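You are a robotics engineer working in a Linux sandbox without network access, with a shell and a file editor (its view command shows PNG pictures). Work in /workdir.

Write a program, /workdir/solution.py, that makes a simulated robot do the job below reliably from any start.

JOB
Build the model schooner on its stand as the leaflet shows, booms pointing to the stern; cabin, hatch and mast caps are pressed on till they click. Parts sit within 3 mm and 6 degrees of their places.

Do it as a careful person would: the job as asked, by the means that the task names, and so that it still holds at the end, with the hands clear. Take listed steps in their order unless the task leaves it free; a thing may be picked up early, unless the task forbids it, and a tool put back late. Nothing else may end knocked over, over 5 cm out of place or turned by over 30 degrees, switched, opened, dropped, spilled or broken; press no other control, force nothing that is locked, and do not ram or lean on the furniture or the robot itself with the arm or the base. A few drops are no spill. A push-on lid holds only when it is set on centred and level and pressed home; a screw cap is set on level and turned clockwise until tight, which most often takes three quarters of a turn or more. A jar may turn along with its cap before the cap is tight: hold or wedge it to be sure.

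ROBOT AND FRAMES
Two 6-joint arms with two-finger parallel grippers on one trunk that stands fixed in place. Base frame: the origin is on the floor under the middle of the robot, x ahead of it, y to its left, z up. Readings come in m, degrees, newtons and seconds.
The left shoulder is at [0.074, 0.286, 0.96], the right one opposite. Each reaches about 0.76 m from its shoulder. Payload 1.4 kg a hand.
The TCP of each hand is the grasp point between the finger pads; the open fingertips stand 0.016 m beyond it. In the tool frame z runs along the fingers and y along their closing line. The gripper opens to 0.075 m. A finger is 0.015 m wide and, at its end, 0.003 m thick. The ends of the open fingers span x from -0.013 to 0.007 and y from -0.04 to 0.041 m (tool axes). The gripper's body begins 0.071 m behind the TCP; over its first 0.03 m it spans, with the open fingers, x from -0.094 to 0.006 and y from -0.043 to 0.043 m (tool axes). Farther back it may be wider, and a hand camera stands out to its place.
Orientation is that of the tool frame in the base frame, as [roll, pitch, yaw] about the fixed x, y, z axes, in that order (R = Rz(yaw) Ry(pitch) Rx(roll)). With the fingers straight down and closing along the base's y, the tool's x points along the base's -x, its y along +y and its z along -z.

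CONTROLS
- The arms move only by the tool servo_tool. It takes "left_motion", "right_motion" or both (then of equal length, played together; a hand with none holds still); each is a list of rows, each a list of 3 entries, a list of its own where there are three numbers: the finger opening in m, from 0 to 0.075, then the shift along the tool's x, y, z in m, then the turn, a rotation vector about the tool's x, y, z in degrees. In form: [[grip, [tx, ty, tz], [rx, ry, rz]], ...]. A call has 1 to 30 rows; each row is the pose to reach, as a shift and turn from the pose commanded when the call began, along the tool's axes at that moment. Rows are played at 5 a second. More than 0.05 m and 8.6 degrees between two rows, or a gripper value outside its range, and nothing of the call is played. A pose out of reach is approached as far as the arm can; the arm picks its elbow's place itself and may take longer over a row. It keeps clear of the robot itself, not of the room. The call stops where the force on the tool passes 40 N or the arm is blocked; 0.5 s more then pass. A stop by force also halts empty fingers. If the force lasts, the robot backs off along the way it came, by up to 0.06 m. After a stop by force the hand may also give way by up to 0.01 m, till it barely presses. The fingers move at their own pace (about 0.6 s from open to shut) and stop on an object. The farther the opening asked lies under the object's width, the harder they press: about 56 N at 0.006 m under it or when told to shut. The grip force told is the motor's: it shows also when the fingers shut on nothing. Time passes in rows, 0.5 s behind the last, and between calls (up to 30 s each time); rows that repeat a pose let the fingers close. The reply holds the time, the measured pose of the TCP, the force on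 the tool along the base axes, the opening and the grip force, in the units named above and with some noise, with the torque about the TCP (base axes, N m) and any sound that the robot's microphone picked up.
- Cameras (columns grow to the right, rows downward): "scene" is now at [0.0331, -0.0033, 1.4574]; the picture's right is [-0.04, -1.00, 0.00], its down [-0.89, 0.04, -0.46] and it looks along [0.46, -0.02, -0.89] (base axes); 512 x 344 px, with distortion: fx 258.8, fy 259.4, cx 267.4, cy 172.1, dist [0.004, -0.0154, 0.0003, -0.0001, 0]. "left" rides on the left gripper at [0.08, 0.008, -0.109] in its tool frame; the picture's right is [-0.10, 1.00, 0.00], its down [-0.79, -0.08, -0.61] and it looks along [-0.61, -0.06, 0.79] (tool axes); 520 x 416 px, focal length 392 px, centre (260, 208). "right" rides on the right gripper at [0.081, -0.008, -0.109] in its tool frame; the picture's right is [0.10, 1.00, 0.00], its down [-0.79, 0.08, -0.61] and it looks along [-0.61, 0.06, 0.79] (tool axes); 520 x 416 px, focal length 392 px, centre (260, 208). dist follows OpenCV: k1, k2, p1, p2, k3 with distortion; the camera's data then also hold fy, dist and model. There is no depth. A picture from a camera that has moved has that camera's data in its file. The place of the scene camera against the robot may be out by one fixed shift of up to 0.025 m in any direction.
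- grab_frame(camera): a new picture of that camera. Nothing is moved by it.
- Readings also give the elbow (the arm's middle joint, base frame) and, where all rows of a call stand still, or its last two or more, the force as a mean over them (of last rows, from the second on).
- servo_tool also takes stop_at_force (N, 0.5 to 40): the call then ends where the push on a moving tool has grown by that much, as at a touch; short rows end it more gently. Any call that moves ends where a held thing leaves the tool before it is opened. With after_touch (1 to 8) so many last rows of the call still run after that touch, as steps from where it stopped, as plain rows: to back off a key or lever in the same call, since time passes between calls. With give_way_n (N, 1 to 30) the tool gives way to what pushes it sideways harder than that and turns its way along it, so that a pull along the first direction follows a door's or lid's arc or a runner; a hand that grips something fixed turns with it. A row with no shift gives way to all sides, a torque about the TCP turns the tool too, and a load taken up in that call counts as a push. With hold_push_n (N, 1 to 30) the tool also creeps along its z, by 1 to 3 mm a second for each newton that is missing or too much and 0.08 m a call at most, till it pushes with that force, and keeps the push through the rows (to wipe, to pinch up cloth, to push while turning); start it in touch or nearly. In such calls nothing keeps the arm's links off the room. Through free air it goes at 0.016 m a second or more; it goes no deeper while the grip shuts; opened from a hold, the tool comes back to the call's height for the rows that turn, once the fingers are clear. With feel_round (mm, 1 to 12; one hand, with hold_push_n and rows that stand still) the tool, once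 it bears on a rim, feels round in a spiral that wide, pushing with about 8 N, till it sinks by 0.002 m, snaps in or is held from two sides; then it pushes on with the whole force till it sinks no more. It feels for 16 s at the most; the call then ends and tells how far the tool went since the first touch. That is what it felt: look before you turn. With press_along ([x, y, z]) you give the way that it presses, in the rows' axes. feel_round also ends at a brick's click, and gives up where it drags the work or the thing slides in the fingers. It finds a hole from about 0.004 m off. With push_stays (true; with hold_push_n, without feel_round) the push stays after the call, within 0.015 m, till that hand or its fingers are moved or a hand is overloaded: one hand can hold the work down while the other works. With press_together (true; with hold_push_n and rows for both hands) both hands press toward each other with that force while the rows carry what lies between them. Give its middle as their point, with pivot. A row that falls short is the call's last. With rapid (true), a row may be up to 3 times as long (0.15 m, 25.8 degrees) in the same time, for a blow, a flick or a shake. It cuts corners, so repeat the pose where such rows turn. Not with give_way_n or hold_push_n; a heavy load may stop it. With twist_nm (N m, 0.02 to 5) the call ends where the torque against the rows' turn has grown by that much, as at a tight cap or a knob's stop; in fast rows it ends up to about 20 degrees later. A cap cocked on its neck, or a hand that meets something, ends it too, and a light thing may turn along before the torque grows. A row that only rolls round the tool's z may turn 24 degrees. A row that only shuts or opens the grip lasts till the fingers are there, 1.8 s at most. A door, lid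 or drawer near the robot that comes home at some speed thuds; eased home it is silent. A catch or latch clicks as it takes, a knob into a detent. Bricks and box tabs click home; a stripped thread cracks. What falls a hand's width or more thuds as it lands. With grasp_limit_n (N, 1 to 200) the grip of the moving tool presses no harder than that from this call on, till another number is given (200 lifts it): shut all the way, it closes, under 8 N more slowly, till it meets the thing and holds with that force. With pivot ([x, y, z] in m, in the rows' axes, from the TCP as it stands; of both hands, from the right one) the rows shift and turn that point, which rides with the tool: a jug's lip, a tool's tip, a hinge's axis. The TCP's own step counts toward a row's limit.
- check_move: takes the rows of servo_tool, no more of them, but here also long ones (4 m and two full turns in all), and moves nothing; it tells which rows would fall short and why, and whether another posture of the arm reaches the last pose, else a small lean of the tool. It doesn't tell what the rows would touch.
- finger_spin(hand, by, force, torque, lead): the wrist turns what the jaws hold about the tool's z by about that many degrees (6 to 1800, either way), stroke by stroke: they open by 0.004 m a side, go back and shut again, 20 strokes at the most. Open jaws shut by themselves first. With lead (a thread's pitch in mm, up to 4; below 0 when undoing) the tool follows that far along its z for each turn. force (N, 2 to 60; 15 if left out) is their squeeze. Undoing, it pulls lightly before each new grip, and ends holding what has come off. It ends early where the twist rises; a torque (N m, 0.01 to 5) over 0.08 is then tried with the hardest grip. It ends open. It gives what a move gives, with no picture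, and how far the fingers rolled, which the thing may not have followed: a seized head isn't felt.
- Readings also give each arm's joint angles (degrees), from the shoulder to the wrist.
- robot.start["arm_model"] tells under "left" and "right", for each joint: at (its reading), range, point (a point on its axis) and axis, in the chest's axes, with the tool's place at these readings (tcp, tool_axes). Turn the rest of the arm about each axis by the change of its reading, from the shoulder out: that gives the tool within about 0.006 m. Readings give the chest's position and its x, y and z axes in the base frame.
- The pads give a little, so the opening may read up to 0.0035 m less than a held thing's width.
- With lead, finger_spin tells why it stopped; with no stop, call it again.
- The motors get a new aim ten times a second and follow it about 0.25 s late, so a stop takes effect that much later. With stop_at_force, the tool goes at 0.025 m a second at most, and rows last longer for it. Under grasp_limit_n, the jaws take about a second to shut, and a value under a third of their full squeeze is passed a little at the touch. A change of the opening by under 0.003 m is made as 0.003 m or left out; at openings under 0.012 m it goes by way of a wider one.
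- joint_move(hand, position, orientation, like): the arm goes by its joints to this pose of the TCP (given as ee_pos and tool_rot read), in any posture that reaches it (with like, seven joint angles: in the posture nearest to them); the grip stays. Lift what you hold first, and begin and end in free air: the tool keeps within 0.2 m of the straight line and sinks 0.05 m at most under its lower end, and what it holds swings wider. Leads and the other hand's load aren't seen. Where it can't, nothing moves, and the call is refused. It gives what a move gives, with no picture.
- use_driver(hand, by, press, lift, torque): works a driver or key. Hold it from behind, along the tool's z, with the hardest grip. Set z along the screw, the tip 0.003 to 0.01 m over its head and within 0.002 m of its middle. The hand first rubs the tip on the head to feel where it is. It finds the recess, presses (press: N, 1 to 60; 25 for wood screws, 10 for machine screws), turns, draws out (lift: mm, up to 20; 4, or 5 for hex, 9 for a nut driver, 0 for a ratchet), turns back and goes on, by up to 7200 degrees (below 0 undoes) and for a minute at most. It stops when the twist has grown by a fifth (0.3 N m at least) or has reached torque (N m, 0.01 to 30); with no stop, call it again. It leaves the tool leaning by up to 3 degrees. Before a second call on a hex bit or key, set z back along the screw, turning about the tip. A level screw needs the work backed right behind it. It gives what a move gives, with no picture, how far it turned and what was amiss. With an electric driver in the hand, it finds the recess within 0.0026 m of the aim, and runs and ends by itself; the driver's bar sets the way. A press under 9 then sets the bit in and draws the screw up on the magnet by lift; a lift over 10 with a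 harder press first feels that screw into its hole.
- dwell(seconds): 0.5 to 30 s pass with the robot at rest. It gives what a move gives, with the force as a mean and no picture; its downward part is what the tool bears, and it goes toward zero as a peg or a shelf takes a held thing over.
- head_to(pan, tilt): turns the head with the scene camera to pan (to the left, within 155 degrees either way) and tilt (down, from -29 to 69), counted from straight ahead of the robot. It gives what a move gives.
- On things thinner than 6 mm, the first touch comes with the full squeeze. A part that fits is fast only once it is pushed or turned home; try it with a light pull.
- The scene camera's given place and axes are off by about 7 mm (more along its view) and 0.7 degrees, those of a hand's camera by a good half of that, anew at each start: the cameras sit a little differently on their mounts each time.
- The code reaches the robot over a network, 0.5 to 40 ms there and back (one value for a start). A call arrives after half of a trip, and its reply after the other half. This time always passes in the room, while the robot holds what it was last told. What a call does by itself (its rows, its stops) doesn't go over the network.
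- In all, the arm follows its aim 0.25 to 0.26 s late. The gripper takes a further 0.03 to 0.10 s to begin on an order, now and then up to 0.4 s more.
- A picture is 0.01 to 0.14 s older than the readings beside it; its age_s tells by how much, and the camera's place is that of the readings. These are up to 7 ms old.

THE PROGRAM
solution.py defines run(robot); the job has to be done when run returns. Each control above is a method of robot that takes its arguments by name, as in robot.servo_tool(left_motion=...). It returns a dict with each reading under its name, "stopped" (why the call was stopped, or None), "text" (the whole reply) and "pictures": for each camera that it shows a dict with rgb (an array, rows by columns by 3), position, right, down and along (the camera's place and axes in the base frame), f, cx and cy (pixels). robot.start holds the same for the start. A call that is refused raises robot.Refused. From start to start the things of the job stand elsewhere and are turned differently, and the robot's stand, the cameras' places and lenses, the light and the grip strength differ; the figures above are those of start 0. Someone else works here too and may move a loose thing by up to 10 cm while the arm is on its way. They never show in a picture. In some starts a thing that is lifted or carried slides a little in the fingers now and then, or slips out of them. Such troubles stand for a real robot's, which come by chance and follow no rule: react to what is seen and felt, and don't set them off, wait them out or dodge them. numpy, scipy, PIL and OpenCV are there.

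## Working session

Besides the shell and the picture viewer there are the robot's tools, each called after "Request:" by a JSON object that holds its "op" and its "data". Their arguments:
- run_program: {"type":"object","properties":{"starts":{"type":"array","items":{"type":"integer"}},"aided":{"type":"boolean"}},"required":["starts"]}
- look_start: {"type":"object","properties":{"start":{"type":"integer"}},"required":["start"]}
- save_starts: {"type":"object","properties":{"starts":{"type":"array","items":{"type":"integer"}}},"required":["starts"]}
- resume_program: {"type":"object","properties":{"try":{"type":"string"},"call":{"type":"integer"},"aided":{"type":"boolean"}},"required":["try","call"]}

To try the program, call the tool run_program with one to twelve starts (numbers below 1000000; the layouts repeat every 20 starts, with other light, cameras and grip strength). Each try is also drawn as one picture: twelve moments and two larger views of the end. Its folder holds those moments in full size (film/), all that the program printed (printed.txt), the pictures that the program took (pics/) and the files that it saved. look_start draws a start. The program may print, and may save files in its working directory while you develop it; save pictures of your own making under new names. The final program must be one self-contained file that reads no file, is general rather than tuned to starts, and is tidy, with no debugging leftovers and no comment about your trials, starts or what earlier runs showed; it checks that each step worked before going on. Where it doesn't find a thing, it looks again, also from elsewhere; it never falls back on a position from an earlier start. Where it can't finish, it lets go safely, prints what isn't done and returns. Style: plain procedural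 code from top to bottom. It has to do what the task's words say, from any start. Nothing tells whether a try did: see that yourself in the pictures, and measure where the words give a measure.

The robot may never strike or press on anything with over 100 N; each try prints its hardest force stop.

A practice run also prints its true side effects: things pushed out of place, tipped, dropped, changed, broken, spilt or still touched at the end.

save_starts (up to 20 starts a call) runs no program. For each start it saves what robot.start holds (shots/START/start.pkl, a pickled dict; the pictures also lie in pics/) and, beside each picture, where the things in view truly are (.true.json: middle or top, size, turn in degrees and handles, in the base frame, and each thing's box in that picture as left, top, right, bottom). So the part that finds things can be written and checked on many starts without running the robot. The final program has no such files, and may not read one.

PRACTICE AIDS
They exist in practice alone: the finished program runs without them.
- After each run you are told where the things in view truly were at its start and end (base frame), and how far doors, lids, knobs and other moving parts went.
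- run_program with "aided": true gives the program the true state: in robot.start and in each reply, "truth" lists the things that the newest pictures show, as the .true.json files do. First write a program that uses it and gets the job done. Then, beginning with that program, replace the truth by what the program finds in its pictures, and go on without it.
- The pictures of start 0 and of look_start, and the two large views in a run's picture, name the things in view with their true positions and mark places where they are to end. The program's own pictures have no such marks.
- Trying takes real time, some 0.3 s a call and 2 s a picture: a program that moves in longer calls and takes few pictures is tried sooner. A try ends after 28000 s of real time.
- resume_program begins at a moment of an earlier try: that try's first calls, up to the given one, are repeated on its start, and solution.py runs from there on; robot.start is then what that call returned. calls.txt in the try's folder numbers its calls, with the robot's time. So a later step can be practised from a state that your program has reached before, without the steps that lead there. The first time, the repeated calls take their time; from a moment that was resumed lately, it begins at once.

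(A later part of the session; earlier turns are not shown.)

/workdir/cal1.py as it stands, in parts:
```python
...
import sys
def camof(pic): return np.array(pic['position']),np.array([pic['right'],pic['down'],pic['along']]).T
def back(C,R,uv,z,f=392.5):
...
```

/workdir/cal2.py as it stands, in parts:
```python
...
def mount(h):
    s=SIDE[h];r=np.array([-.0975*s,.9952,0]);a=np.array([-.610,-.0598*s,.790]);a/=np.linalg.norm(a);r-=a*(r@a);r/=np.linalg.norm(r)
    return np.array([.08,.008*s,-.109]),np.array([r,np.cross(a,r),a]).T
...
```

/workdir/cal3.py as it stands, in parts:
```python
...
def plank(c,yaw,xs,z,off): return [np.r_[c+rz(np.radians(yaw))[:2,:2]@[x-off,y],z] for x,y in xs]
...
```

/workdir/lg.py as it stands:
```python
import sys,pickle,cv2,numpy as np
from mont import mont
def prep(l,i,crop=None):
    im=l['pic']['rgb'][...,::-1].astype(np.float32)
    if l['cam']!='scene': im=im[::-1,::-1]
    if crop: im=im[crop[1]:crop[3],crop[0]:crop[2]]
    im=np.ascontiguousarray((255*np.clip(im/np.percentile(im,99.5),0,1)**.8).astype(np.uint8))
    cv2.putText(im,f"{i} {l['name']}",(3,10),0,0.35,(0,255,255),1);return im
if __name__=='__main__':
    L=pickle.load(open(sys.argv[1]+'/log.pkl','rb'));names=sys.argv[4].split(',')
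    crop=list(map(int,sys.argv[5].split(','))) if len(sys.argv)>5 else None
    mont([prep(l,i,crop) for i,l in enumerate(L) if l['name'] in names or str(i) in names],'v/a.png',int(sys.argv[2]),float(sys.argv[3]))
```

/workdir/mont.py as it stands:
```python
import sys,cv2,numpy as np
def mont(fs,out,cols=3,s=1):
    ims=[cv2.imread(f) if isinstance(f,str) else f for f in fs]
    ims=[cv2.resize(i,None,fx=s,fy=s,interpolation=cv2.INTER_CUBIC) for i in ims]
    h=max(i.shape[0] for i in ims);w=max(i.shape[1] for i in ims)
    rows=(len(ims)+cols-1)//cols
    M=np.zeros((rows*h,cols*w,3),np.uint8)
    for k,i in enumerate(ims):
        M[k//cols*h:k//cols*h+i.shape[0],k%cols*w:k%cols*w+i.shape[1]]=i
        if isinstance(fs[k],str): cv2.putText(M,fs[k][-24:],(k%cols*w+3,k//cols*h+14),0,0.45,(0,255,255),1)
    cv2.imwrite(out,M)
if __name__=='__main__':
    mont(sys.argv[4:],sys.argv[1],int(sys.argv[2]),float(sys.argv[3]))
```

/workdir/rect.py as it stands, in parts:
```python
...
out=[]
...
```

View /workdir/v/a.png

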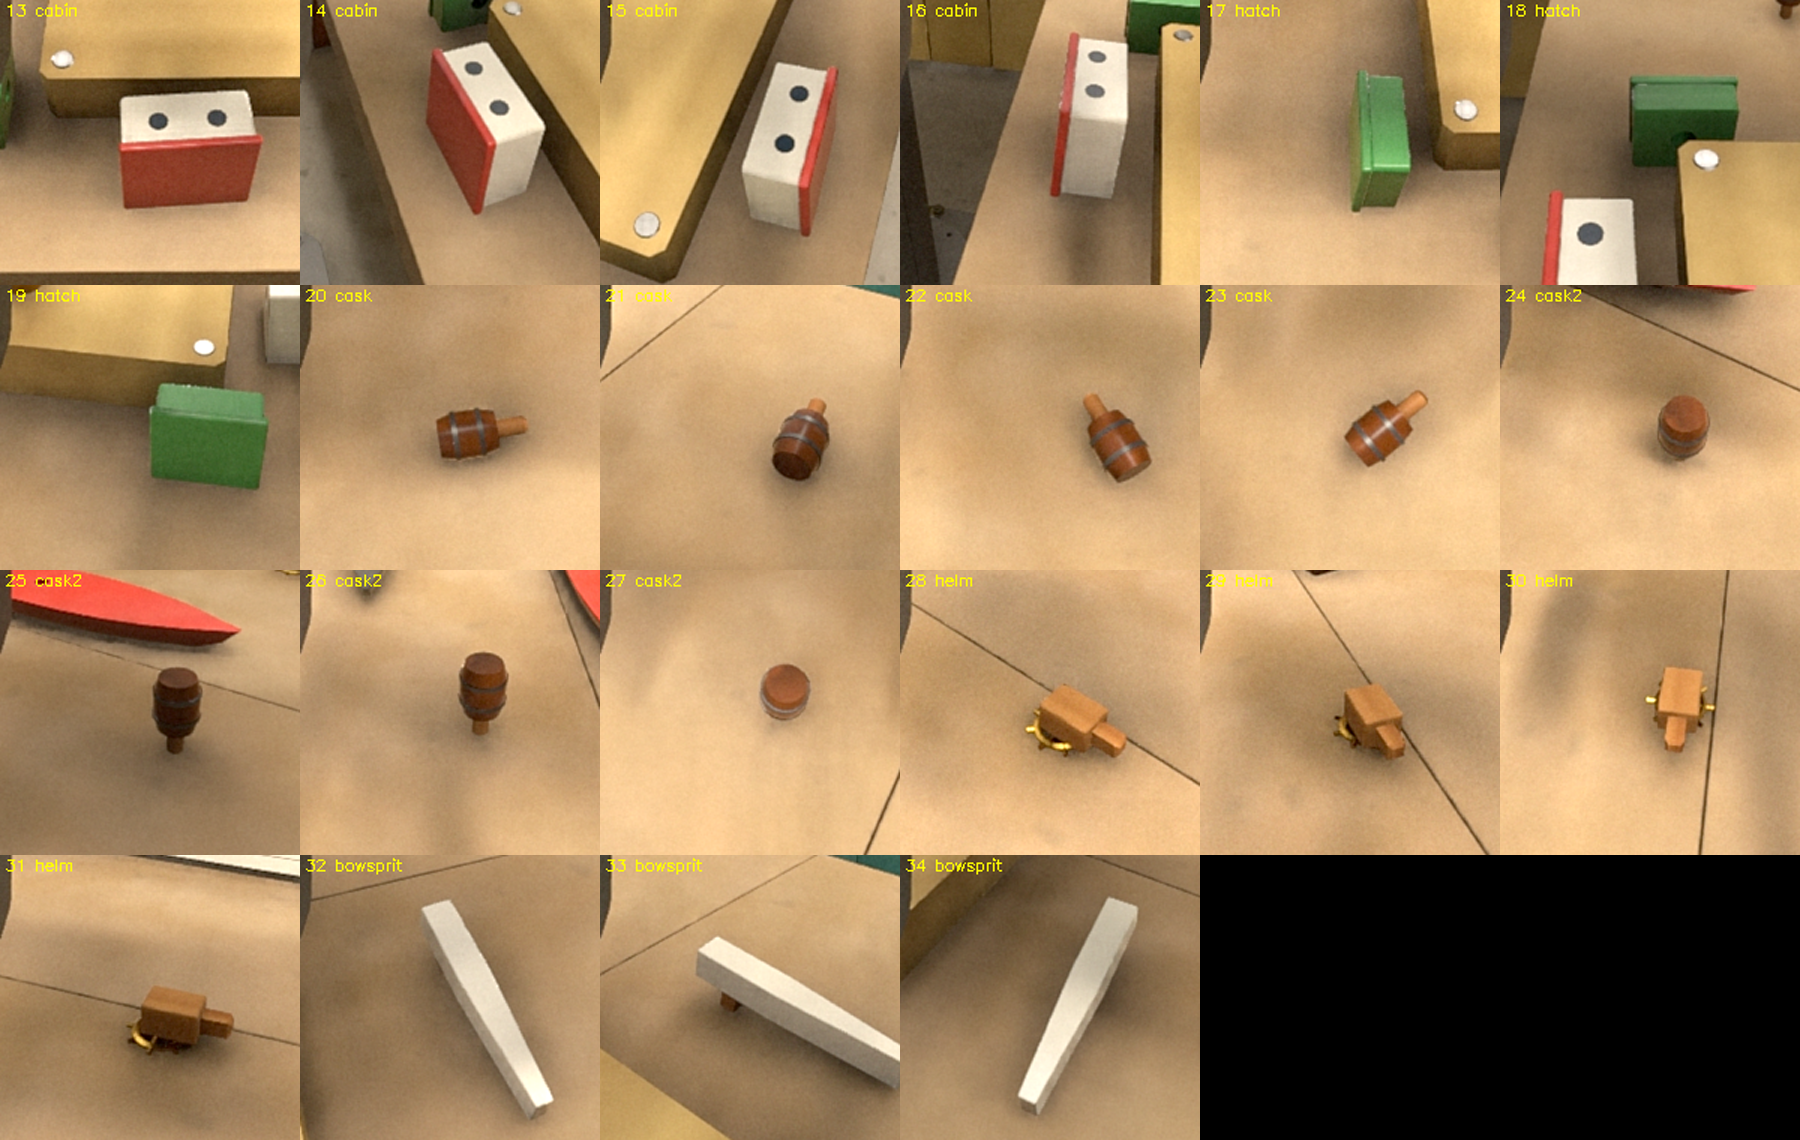

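```bash
cd /workdir; python3 lg.py runs/006_start17 3 1.2 tray,gripper; cp v/a.png v/b.png;  python3 lg.py runs/006_start17 4 0.9 stand,1,5,7,11
```

```text
(no output)
```

View /workdir/v/b.png

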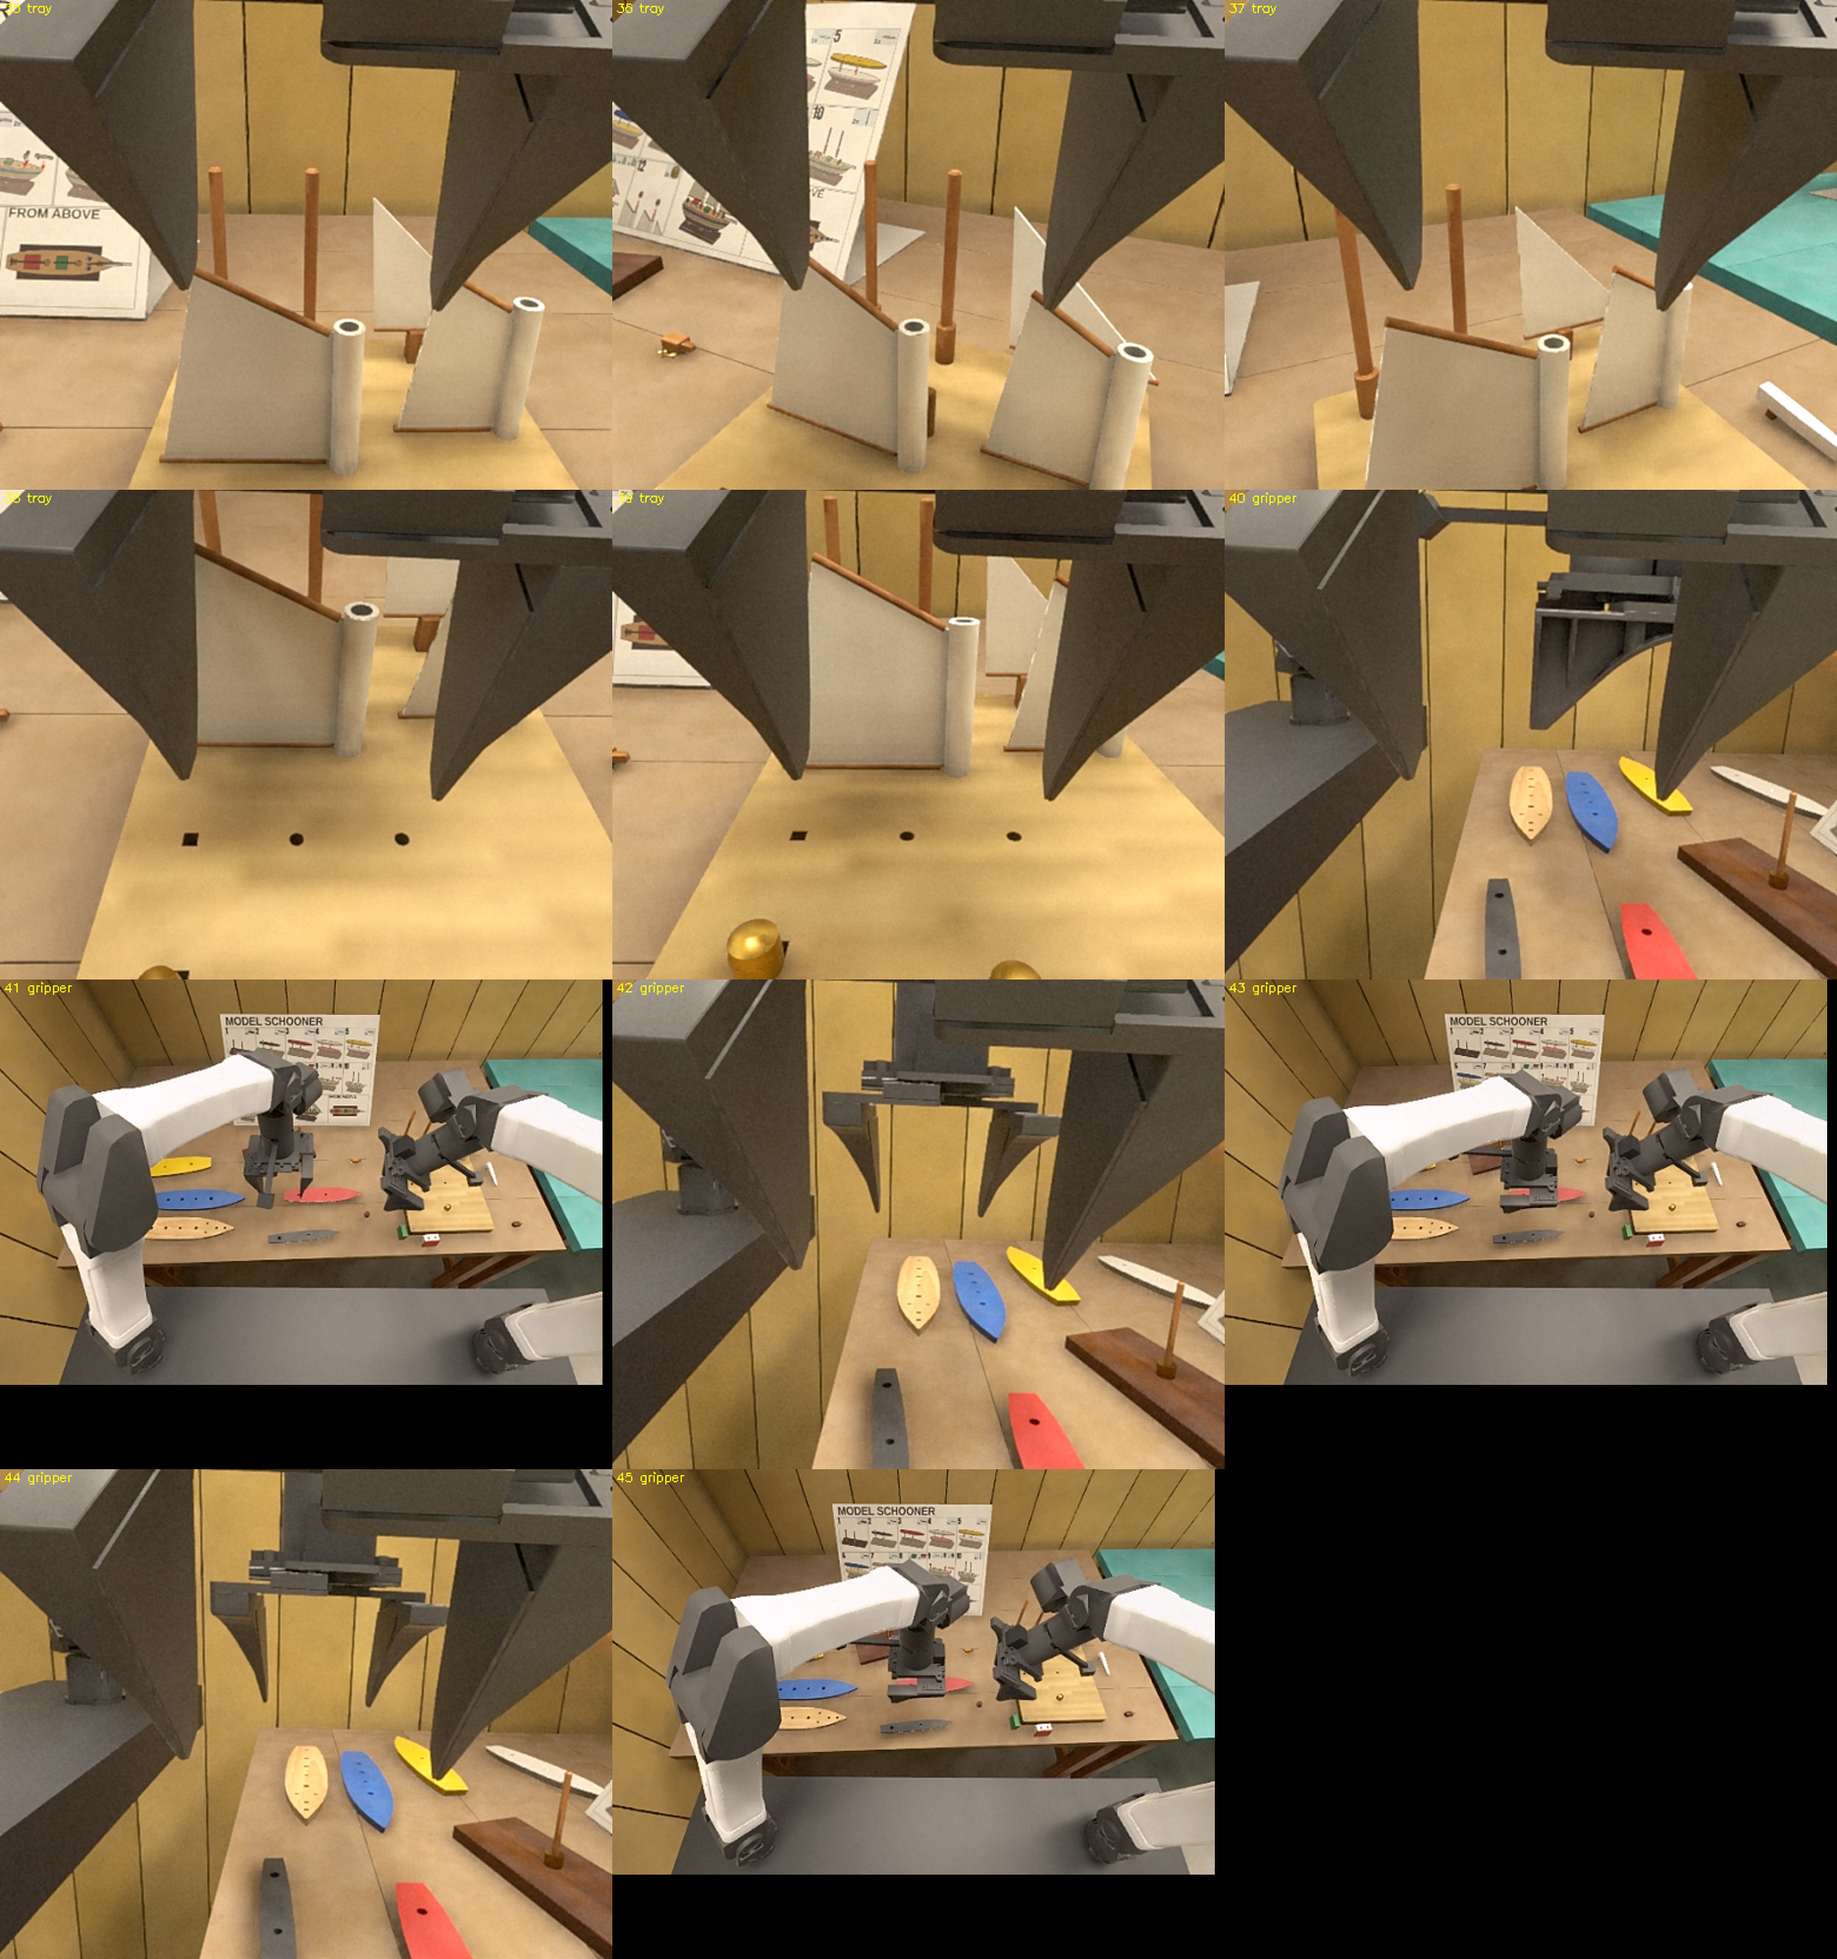

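View /workdir/v/a.png

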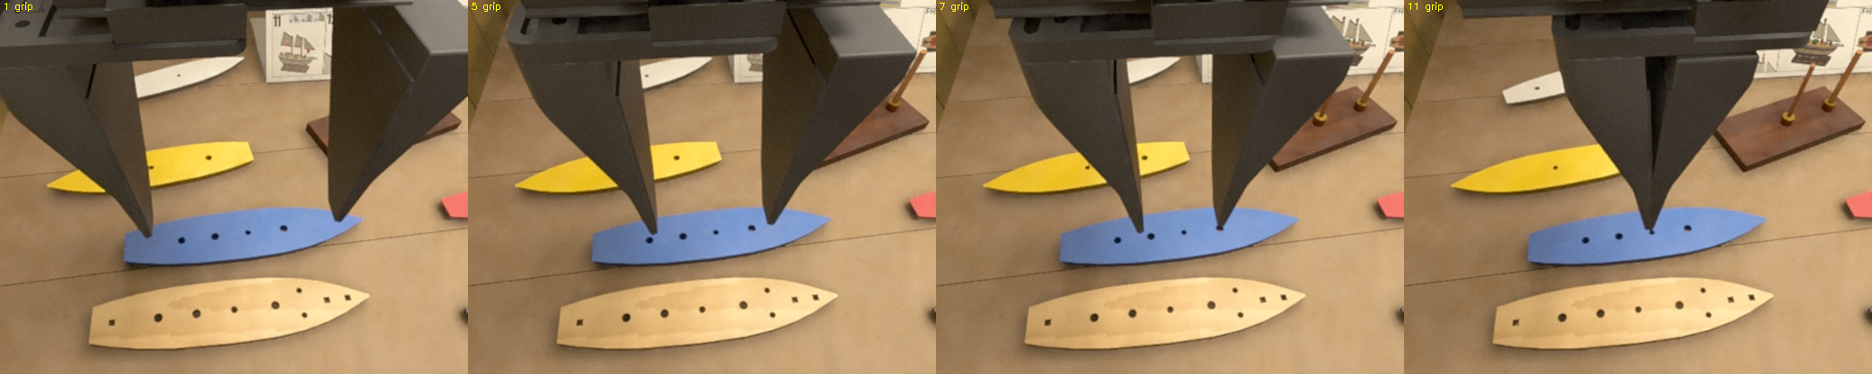

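```bash
cd /workdir
cat >> rect.py <<'E'
from scipy.optimize import least_squares
for im,L0 in zip(out[:2],(268,263)):
    g=im.astype(float);g=cv2.GaussianBlur(g,(0,0),1.5)
    gy=np.linalg.norm(np.gradient(g,axis=0),axis=2);gy[:24]=0
    xs=np.arange(100,1390,5);t=np.array([24+gy[24:170,x].argmax() for x in xs]);b=np.array([190+gy[190:340,x].argmax() for x in xs])
    gx=np.linalg.norm(np.gradient(g,axis=1),axis=2);x0=60+gx[140:220,60:120].mean(0).argmax();x1=1380+gx[176:181,1380:1430].mean(0).argmax()
    sc=L0/(x1-x0);print(x0,x1,sc*5,(x0-750)*sc)
    tt=(xs-x0)/(x1-x0);hw=(b-t)/2*sc
    ok=np.ones(len(xs),bool)
    T0=np.array([.07,.16,.28,.48,.64,.74,.82,.9])
    f=lambda v:np.interp(tt,np.r_[0,v[:8],1],v[8:])-hw
    s=least_squares(f,np.r_[T0,16.5,21,25,28,29.5,28.7,25.3,20.5,13,1],loss='cauchy',f_scale=.2);print(s.x[:8].round(3),(s.x[8:]).round(2),(s.x[8:]/s.x[8:].max()).round(3),np.median(abs(s.fun)))
E
python3 rect.py; python3 lg.py runs/006_start17 2 1.8 1,2,11,12
```

```text
88 1416 1.0090361445783134 -133.5963855421687
[0.076 0.162 0.293 0.48  0.631 0.736 0.818 0.893] [16.61 20.94 25.06 28.71 29.53 28.52 25.22 20.23 13.56  1.09] [0.563 0.709 0.849 0.972 1.    0.966 0.854 0.685 0.459 0.037] 0.05498855847466011
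95 1399 1.008435582822086 -132.10506134969324
[0.089 0.171 0.305 0.594 0.582 0.723 0.809 0.898] [16.49 21.   25.   27.98 29.46 28.69 25.3  20.5  13.    1.01] [0.56  0.713 0.848 0.95  1.    0.974 0.859 0.696 0.441 0.034] 0.12452611038825356
```

View /workdir/v/a.png

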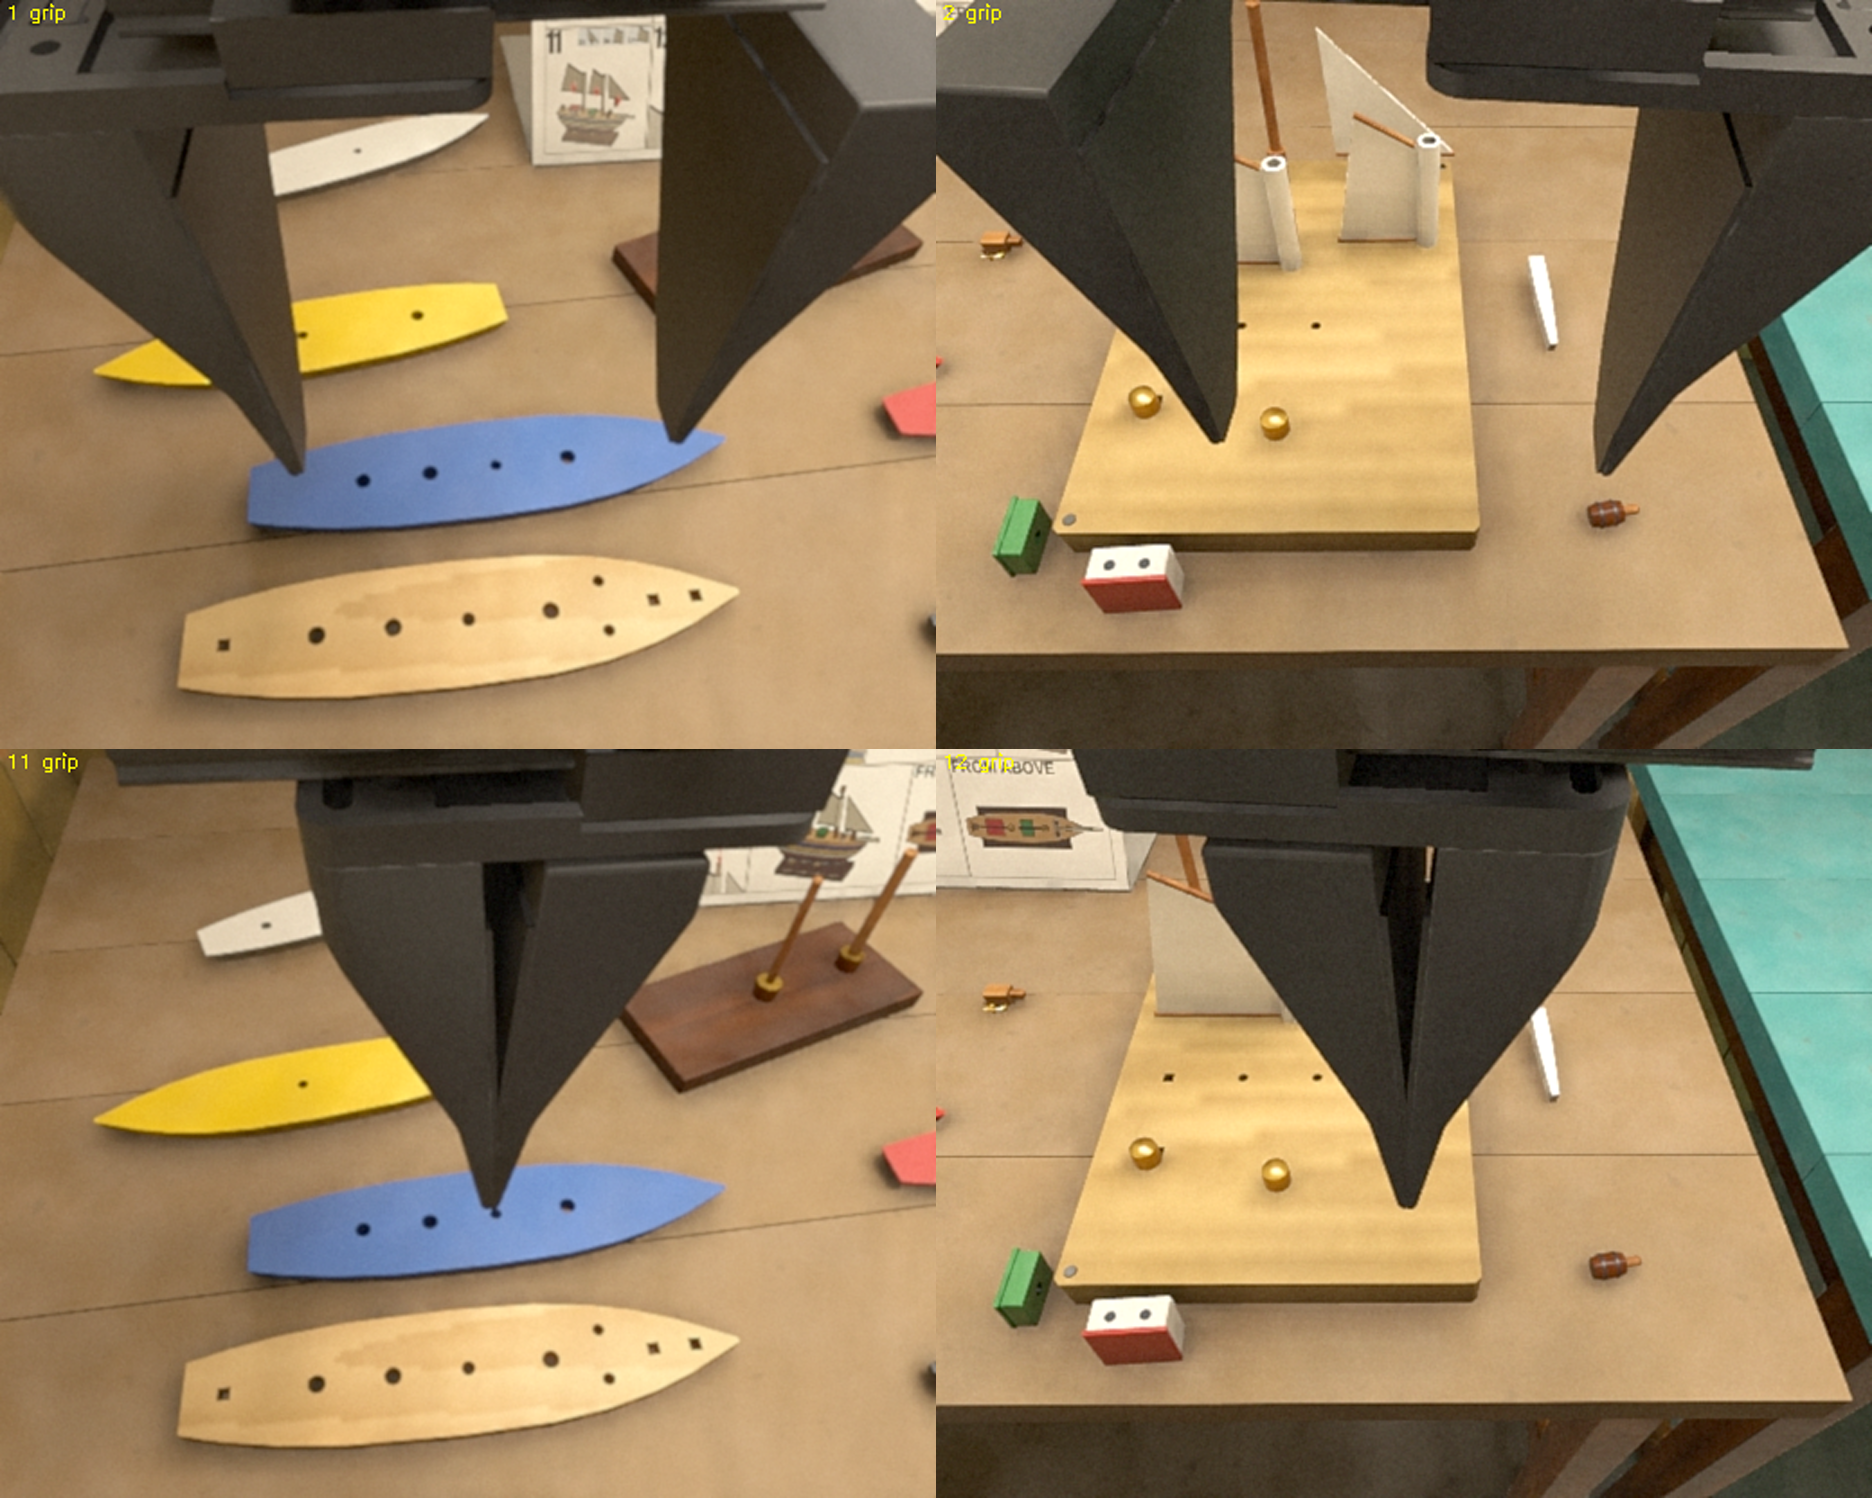

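```bash
cd /workdir; mkdir -p src; cat > src/a_geom.py <<'E'
"""Builds the model schooner on its stand with a two-armed robot."""
import itertools
from types import SimpleNamespace as Record

import cv2
import numpy as np
from scipy.spatial import ConvexHull
from scipy.spatial.transform import Rotation

MM = 0.001
DEG = np.pi / 180
X, Y, Z = np.eye(3)


# ---------------------------------------------------------------- poses

def turn(vector):
    return cv2.Rodrigues(np.asarray(vector, float))[0]


def turn_of(matrix):
    sine = np.array([matrix[2, 1] - matrix[1, 2], matrix[0, 2] - matrix[2, 0], matrix[1, 0] - matrix[0, 1]]) / 2
    size, cosine = np.linalg.norm(sine), (np.trace(matrix) - 1) / 2
    if cosine < -0.9:
        return Rotation.from_matrix(matrix).as_rotvec()
    return sine * (np.arctan2(size, cosine) / size if size > 1e-12 else 1)


def frame(place=(0, 0, 0), axes=None):
    pose = np.eye(4)
    pose[:3, 3] = place
    if axes is not None:
        pose[:3, :3] = axes
    return pose


def inverse(pose):
    return frame(-pose[:3, :3].T @ pose[:3, 3], pose[:3, :3].T)


def carry(pose, points):
    return np.asarray(points) @ pose[:3, :3].T + pose[:3, 3]


def shifted(pose, shift):
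    return frame(pose[:3, 3] + shift, pose[:3, :3])


def nudged(pose, step):
    """The pose shifted by step[:3] and turned by step[3:], along the axes it is given in."""
    return frame(pose[:3, 3] + step[:3], turn(step[3:]) @ pose[:3, :3])


def step_between(start, end):
    return np.concatenate([end[:3, 3] - start[:3, 3], turn_of(end[:3, :3] @ start[:3, :3].T)])


def norm(vector):
    return float(np.linalg.norm(vector))


def unit(vector):
    return np.asarray(vector, float) / max(norm(vector), 1e-12)


def heading(vector):
    return np.arctan2(vector[1], vector[0])


def wrap(angle):
    return (angle + np.pi) % (2 * np.pi) - np.pi


def spread(shift_mm, turn_deg):
    """Standard deviations of a pose: three shifts and three turns."""
    return np.concatenate([np.broadcast_to(shift_mm, 3) * MM, np.broadcast_to(turn_deg, 3) * DEG])


# ---------------------------------------------------------------- shapes, given in mm

def box(xs, ys, zs):
    return np.array(list(itertools.product(xs, ys, zs)), float)


def lathe(profile, at=(0, 0), sides=20):
    """Corner points of a round body from its (height, radius) profile."""
    angles = (np.arange(sides) + 0.5) * 2 * np.pi / sides
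    grow = 2 / (1 + np.cos(np.pi / sides))
    return np.array([(at[0] + grow * r * np.cos(a), at[1] + grow * r * np.sin(a), z) for z, r in profile for a in angles])


def square(profile, at=(0, 0)):
    return np.vstack([box((at[0] - r, at[0] + r), (at[1] - r, at[1] + r), (z,)) for z, r in profile])


def rod(start, end, radius):
    axis = np.subtract(end, start)
    axes = Rotation.align_vectors([axis], [Z])[0].as_matrix()
    return lathe([(0, radius), (norm(axis), radius)], sides=10) @ axes.T + start


def ring_mark(centre, radius, normal=Z, corners=16):
    """Outline of a hole or a painted spot; with four corners it is a square of that half width."""
    angles = (np.arange(corners) + 0.5) * 2 * np.pi / corners
    first = X if abs(normal[0]) < 0.5 else Y
    radius = radius * (2 ** 0.5 if corners == 4 else 1.01)
    points = centre + radius * (np.outer(np.cos(angles), first) + np.outer(np.sin(angles), np.cross(normal, first)))
    return points, np.asarray(normal, float)


def make_shape(bodies, marks=(), step=2.0):
    """A shape from convex bodies (points, colour) and dark marks, with points along all edges."""
    edges, solids = [], []
    for points, colour in bodies:
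        hull = ConvexHull(points)
        planes, face = np.unique(hull.equations.round(5) + 0.0, axis=0, return_inverse=True)
        face = face.ravel()
        for i, (corners, beside) in enumerate(zip(hull.simplices, hull.neighbors)):
            for k, j in enumerate(beside):
                if j > i and face[i] != face[j]:
                    a, b = np.delete(corners, k)
                    first, second = planes[face[i], :3], planes[face[j], :3]
                    edges.append((points[a], points[b], first, second, int(first @ second < 0.75)))
        solids.append(Record(points=points[hull.vertices] * MM, planes=planes * (1, 1, 1, MM), colour=colour))
    for points, normal in marks:
        edges += [(a, b, normal, normal, 2) for a, b in zip(points, np.roll(points, -1, 0))]
    rows = []
    for a, b, first, second, kind in edges:
        length = norm(b - a)
        pitch = min(step, 2.0) if kind == 2 else step
        count = max(1, round(length / pitch))
        for t in (np.arange(count) + 0.5) / count:
            rows.append([*(a + t * (b - a)) * MM, *(b - a) / length, *first, *second, kind, min(1, length / pitch)])
    rows = np.array(rows)
    corners = np.vstack([solid.points for solid in solids])
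    centre = (corners.min(0) + corners.max(0)) / 2
    shape = Record(solids=solids, marks=[(points * MM, normal) for points, normal in marks], corners=corners,
                   centre=centre, radius=np.linalg.norm(corners - centre, axis=1).max(),
                   planes=np.vstack([solid.planes for solid in solids]),
                   starts=np.cumsum([0] + [len(solid.planes) for solid in solids[:-1]]))
    rows = rows[clearance(shape, rows[:, :3]) > -0.2 * MM]
    shape.points, shape.tangents, shape.first, shape.second = (rows[:, k:k + 3] for k in (0, 3, 6, 9))
    shape.kinds, shape.shares = rows[:, 12], rows[:, 13]
    return shape


def clearance(shape, points):
    """A lower bound of each point's distance from the shape; negative inside."""
    heights = points @ shape.planes[:, :3].T + shape.planes[:, 3]
    return np.maximum.reduceat(heights, shape.starts, axis=1).min(1)


def hidden_by(shape, points, eye, margin):
    """Which points the shape, grown by the margin, hides from the eye."""
    rays = eye - points
    along = np.clip(((shape.centre - points) * rays).sum(1) / (rays * rays).sum(1), 0, 1)
    near = np.linalg.norm(points + along[:, None] * rays - shape.centre, axis=1) < shape.radius + 2 * MM
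    hidden = np.zeros(len(points), bool)
    if near.any():
        a = points[near] @ shape.planes[:, :3].T + shape.planes[:, 3] - margin
        drop = a - (shape.planes[:, :3] @ eye + shape.planes[:, 3] - margin)
        crossing = a / np.where(np.abs(drop) < 1e-12, 1e-12, drop)
        enter = np.maximum.reduceat(np.where(drop >= 0, crossing, 0), shape.starts, axis=1)
        leave = np.minimum.reduceat(np.where(drop < 0, crossing, 1), shape.starts, axis=1)
        hidden[near] = (np.maximum(enter, 0) < np.minimum(leave, 1)).any(1)
    return hidden


E
cat > src/d_vision.py <<'E'
# ---------------------------------------------------------------- fitting shapes to pictures

def make_view(picture):
    """A picture without distortion; its pose and what blocks its sight are set by the caller."""
    rgb, focal, centre = picture["rgb"], picture["f"], np.array([picture["cx"], picture["cy"]]) - 0.5
    if "dist" in picture:
        old = np.array([[focal, 0, centre[0]], [0, picture["fy"], centre[1]], [0, 0, 1]])
        new = np.array([[focal, 0, centre[0]], [0, focal, centre[1]], [0, 0, 1]])
        rgb = cv2.undistort(rgb, old, np.asarray(picture["dist"], float), None, new)
    axes = Rotation.from_matrix(np.array([picture["right"], picture["down"], picture["along"]]).T).as_matrix()
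    return Record(rgb=rgb, image=cv2.GaussianBlur(rgb.astype(np.float32), (0, 0), 0.6), focal=focal, centre=centre,
                  size=np.array(rgb.shape[1::-1]), pose=frame(picture["position"], axes), blockers=[])


def project(view, points):
    local = (np.asarray(points) - view.pose[:3, 3]) @ view.pose[:3, :3]
    return local[..., :2] / np.maximum(local[..., 2:], 1e-3) * view.focal + view.centre


def on_level(view, pixels, height):
    """Where the rays through these pixels meet the level plane at that height."""
    flat = (np.asarray(pixels, float) - view.centre) / view.focal
    rays = np.concatenate([flat, np.ones_like(flat[..., :1])], -1) @ view.pose[:3, :3].T
    return view.pose[:3, 3] + rays * (height - view.pose[2, 3]) / np.minimum(rays[..., 2:], -1e-3)


def pixels_at(image, pixels):
    pixels = np.asarray(pixels, np.float32)
    return cv2.remap(image, pixels[..., 0], pixels[..., 1], cv2.INTER_LINEAR, borderMode=cv2.BORDER_REPLICATE)


def in_sight(view, points, blockers=(), margin=0.6 * MM):
    pixels = project(view, points)
    seen = ((pixels > 3) & (pixels < view.size - 4)).all(1)
    for shape, pose in [*view.blockers, *blockers]:
        if seen.any():
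            back = inverse(pose)
            seen[seen] = ~hidden_by(shape, carry(back, points[seen]), carry(back, view.pose[:3, 3]), margin)
    return seen


def visible_edges(shape, pose, view, blockers=()):
    """Edge points of the shape that the view shows: their indices, pixels and picture normals."""
    eye = carry(inverse(pose), view.pose[:3, 3])
    rays = eye - shape.points
    rays /= np.linalg.norm(rays, axis=1, keepdims=True)
    first, second = (rays * shape.first).sum(1), (rays * shape.second).sum(1)
    outline = (first > 0) != (second > 0)
    index = np.flatnonzero(outline | ((shape.kinds > 0) & (first > 0.12) & (second > 0.12)))
    index = index[in_sight(view, carry(pose, shape.points[index]), blockers)]
    index = index[~hidden_by(shape, shape.points[index], eye, -0.15 * MM)]
    pixels = project(view, carry(pose, shape.points[index]))
    along = project(view, carry(pose, shape.points[index] + shape.tangents[index] * MM)) - pixels
    length = np.linalg.norm(along, axis=1, keepdims=True) + 1e-9
    depth = np.linalg.norm(eye - shape.points[index], axis=1)
    weights = shape.shares[index] * np.minimum(1, length[:, 0] * depth / (view.focal * MM))
    weights *= np.where(outline[index] | (shape.kinds[index] == 2), 1, 0.5)
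    return Record(index=index, pixels=pixels, normals=along[:, ::-1] * (1, -1) / length, weights=weights)


def edge_profiles(view, edges, reach):
    """Edge strength, 0 to 1, across each edge point from -reach to reach pixels in half pixels."""
    offsets = np.arange(-2 * reach - 2, 2 * reach + 3) / 2
    across = edges.pixels[:, None] + offsets[:, None] * edges.normals[:, None]
    along = (edges.normals[:, ::-1] * (1, -1))[:, None] * 1.3
    left, middle, right = (pixels_at(view.image, across + k * along) for k in (-1, 0, 1))
    colours = (left + middle + right) / 3
    level = np.sqrt(colours[:, 2:-2].mean(2) + 15)
    normal = np.linalg.norm(colours[:, 4:] - colours[:, :-4], axis=2)
    lengthwise = np.linalg.norm(right - left, axis=2)[:, 2:-2]
    return np.maximum(normal - 0.35 * lengthwise, 0) / level


def edge_candidates(view, edges, reach):
    """Up to three likely places of each edge along its normal, with their strengths."""
    strength = edge_profiles(view, edges, reach)
    low, middle, high = strength[:, :-2], strength[:, 1:-1], strength[:, 2:]
    peaks = np.where((middle >= low) & (middle > high), middle, 0)
    best = np.argsort(-peaks, axis=1)[:, :3]
    low, middle, high, peaks = (np.take_along_axis(a, best, 1) for a in (low, middle, high, peaks))
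    fraction = np.clip((low - high) / np.minimum(2 * (low - 2 * middle + high), -1e-6), -0.5, 0.5)
    relative = np.sqrt(peaks / (peaks[:, :1] + 1e-6))
    return (best + 1 + fraction) / 2 - reach, peaks ** 2 / (peaks ** 2 + 1.0) * relative


def edge_slopes(view, pose, points, normals):
    """How far each edge point moves along its picture normal with each part of a nudge of the pose."""
    arms = points @ pose[:3, :3].T
    local = (arms + pose[:3, 3] - view.pose[:3, 3]) @ view.pose[:3, :3]
    rate = np.column_stack([normals, -(normals * local[:, :2]).sum(1) / local[:, 2]]) * (view.focal / local[:, 2:])
    rate = rate @ view.pose[:3, :3].T
    return np.hstack([rate, np.cross(arms, rate)])


def fit_shape(shape, guess, views, sigma, reaches=(6, 3, 2), blockers=(), start=None):
    """The pose near the guess that lays the shape's edges on those in the views."""
    pose = guess if start is None else start
    prior = np.diag(1 / np.asarray(sigma) ** 2)
    result = Record(pose=pose, support=0.0, count=0.0, information=np.zeros((6, 6)), pull=np.zeros(6))
    for reach in reaches:
        found = []
        for view in views:
            edges = visible_edges(shape, pose, view, blockers)
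            if len(edges.index) > 3:
                found.append((view, edges, *edge_candidates(view, edges, reach)))
        if not found:
            break
        for width in np.maximum(reach * np.array([0.6, 0.4, 0.3, 0.22]), 0.7):
            result.information, result.pull, good, result.count = np.zeros((6, 6)), np.zeros(6), 0.0, 0.0
            for view, edges, places, strengths in found:
                points = shape.points[edges.index]
                moved = ((project(view, carry(pose, points)) - edges.pixels) * edges.normals).sum(1)
                gaps = places - moved[:, None]
                votes = strengths / (1 + (gaps / width) ** 2) ** 2
                pick = votes.argmax(1)[:, None]
                gaps, votes = np.take_along_axis(gaps, pick, 1)[:, 0], np.take_along_axis(votes, pick, 1)[:, 0]
                weights = votes * edges.weights
                good, result.count = good + weights.sum(), result.count + edges.weights.sum()
                weights *= 6 / (1 + weights.sum() / 30)
                slopes = edge_slopes(view, pose, points, edges.normals)
                result.information += slopes.T @ (slopes * weights[:, None])
                result.pull += slopes.T @ (weights * gaps)
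            step = np.linalg.solve(result.information + prior, result.pull + prior @ step_between(pose, guess))
            result.pull -= result.information @ step
            result.pose = pose = nudged(pose, step)
            result.support = good / result.count
    return result


def best_shift(view, things, reach):
    """The shift in the picture that best lays the edges of these (shape, pose) pairs on the picture's."""
    scale = max(1, round(reach / 16))
    image = cv2.GaussianBlur(view.image, (0, 0), 0.7 * scale)
    level = np.sqrt(image.mean(2) + 15)[..., None]
    dx, dy = (cv2.Sobel(image, -1, *order) * (scale / 4) / level for order in ((1, 0), (0, 1)))
    tensor = np.dstack([(dx * dx).sum(2), (dx * dy).sum(2), (dy * dy).sum(2)])
    tensor /= tensor[..., :1] + tensor[..., 2:] + 3.0
    tensor = np.pad(tensor, ((reach, reach), (reach, reach), (0, 0)))
    total, count = np.zeros((2 * reach + 1,) * 2, np.float32), 1e-6
    for shape, pose in things:
        edges = visible_edges(shape, pose, view)
        for (u, v), (a, b), weight in zip(edges.pixels.round().astype(int), edges.normals, edges.weights):
            patch = tensor[v:v + 2 * reach + 1, u:u + 2 * reach + 1]
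            total += patch @ np.float32([a * a - 0.3, 2 * a * b, b * b - 0.3]) * weight
            count += weight
    row, column = np.unravel_index(total.argmax(), total.shape)
    return np.array([column, row]) - reach, total.max() / count


E
cat > src/b_parts.py <<'E'
# ---------------------------------------------------------------- the kit, in mm; x points to the bow

TABLE = 0.74
STATIONS = np.array([0, 0.076, 0.162, 0.293, 0.48, 0.631, 0.736, 0.818, 0.893, 1])
BEAMS = np.array([0.563, 0.709, 0.849, 0.972, 1, 0.966, 0.854, 0.685, 0.459, 0.037])
STERN_PIN, MAIN_MAST, FORE_MAST = -72.0, -36.0, 40.0
PIN_HOLES = [(STERN_PIN, 0, 4.3, 16), (0, 0, 3.3, 16)]
MAST_HOLES = [(MAIN_MAST, 0, 4.3, 16), (FORE_MAST, 0, 4.3, 16)]
PEG_HOLES = [(-114.5, 0, 3, 4), (66, 12, 3, 16), (66, -12, 3, 16), (91, 0, 3, 4), (112, 0, 3, 4)]
PLANKS = {  # stern, length, beam, thickness, colour, holes
    "keel": (-100.0, 178, 26, 12, (80, 80, 84), PIN_HOLES),
    "red plank": (-110.0, 208, 43, 12, (225, 85, 80), PIN_HOLES),
    "white plank": (-119.0, 232, 52, 12, (225, 220, 210), PIN_HOLES),
    "yellow plank": (-127.0, 250, 56, 12, (225, 185, 50), PIN_HOLES),
    "blue plank": (-132.0, 263, 58, 12, (70, 105, 185), PIN_HOLES + MAST_HOLES),
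    "deck": (-133.6, 268, 59, 10, (225, 180, 120), PIN_HOLES + MAST_HOLES + PEG_HOLES),
}


def plank_shape(stern, length, beam, thickness, colour, holes):
    outline = [(stern + t * length, side * b * beam / 2, z)
               for t, b in zip(STATIONS, BEAMS) for side in (-1, 1) for z in (0, thickness)]
    marks = [ring_mark((x, y, thickness), radius, Z, corners) for x, y, radius, corners in holes]
    return make_shape([(np.array(outline), colour)], marks, step=4)


SHAPES = {name: plank_shape(*sizes) for name, sizes in PLANKS.items()}
E
cat > dev.py <<'E'
import pickle,glob,sys,time
import numpy as np
np.set_printoptions(precision=3, suppress=True, linewidth=200)
def load(g,files=None):
    src=''.join(open(f).read() for f in sorted(glob.glob('/workdir/src/*.py')) if files is None or f.split('/')[-1][0] in files)
    open('/tmp/_all.py','w').write(src)
    exec(compile(src,'/tmp/_all.py','exec'),g)
    exec(open('/workdir/draw.py').read(),g)
E
cat > draw.py <<'E'
def overlay(view,things,s=2,crop=None,label='',flip=None,blockers=()):
    im=view.rgb[...,::-1].astype(np.float32)
    x0,y0,x1,y1=crop if crop is not None else (0,0,*view.size)
    x0,y0=max(0,int(x0)),max(0,int(y0));im=im[y0:int(y1),x0:int(x1)]
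    im=(255*np.clip(im/max(np.percentile(im,99.5),1),0,1)**.8).astype(np.uint8)
    im=cv2.resize(im,None,fx=s,fy=s,interpolation=cv2.INTER_CUBIC)
    for k,(shape,pose) in enumerate(things):
        e=visible_edges(shape,pose,view,blockers)
        for p in ((e.pixels-(x0,y0)+.5)*s-.5):
            cv2.circle(im,(int(p[0]*8),int(p[1]*8)),8,[(0,255,0),(255,0,255),(255,255,0),(0,0,255)][k%4],-1,cv2.LINE_AA,3)
    if (view.size[0]==520 if flip is None else flip): im=np.ascontiguousarray(im[::-1,::-1])
    cv2.putText(im,label,(3,12),0,.42,(0,255,255),1)
    return im
def around(view,shape,pose,half):
    c=np.clip(project(view,carry(pose,shape.centre)),half,view.size-half)
    return (c[0]-half,c[1]-half,c[0]+half,c[1]+half)
E
python3 - <<'E'
from cal2 import *
mc,mR=mount('left')
def ray(X,Y):
    u=519-(X/1.8-.22);v=415-(Y/1.8-.22);return mR@[(u-259.5)/392.5,(v-207.5)/392.5,1]
def tri(a,b,s):
    ra,rb=ray(*a),ray(*b);t=np.linalg.lstsq(np.c_[ra,-rb],[0,s*.0375,0],rcond=None)[0];return (mc+rb*t[1])*1000
for n,a,b,s in(('Atip',(297,473),(487,460),1),('Aknee',(238,397),(458,375),1),('Ashoulder',(40,240),(335,235),1),('Aplate',(118,133),(482,112),1),('Btip',(678,441),(497,460),-1),('Bknee',(748,358),(528,370),-1),('Btop',(862,105),(548,118),-1),('Bslit',(825,160),(530,178),-1)):print(n,tri(a,b,s))
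def onx(a,x): r=ray(*a);return (mc+r*(x-mc[0])/r[0])*1000
def ony(a,y): r=ray(*a);return (mc+r*(y-mc[1])/r[1])*1000
print('Brear',[ony(a,-.0375) for a in((668,438),(657,400),(660,200),(667,20))])
print('Arear',[ony(a,.0375) for a in((304,468),(305,440),(265,125))])
print([onx((x,y-749),.007) for x,y in((335,985),(308,870),(297,795),(700,905),(708,855),(810,838),(845,750))])
E
python3 lg.py runs/006_start17 2 3 40,42 150,0,450,260
```

```text
Atip [ 7.9364 -2.9731 12.8278]
Aknee [  5.6081   2.3538 -12.5525]
Ashoulder [  7.0253  18.4103 -46.5916]
Aplate [ 12.9353  -0.111  -67.0373]
Btip [ 7.2181 -5.1222 14.3752]
Bknee [  9.0069  -9.0395 -16.8451]
Btop [  8.4291  -8.287  -62.9963]
Bslit [  8.9824  -6.6647 -55.2588]
Brear [array([ 10.644 , -37.5   ,   5.7736]), array([  2.0591, -37.5   ,   5.1647]), array([-21.0309, -37.5   , -25.8909]), array([-37.087 , -37.5   , -51.0779])]
Arear [array([-6.1496, 37.5   , 33.2622]), array([-13.521 ,  37.5   ,  32.7975]), array([-56.1211,  37.5   , -23.5905])]
[array([  7.    ,  18.4389, -46.4001]), array([  7.    ,  18.971 , -63.3991]), array([  7.    ,  18.5722, -72.0377]), array([  7.    , -28.5753, -55.5262]), array([  7.    , -27.6903, -62.4787]), array([  7.    , -39.5689, -63.9588]), array([  7.    , -39.4357, -73.9977])]
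```

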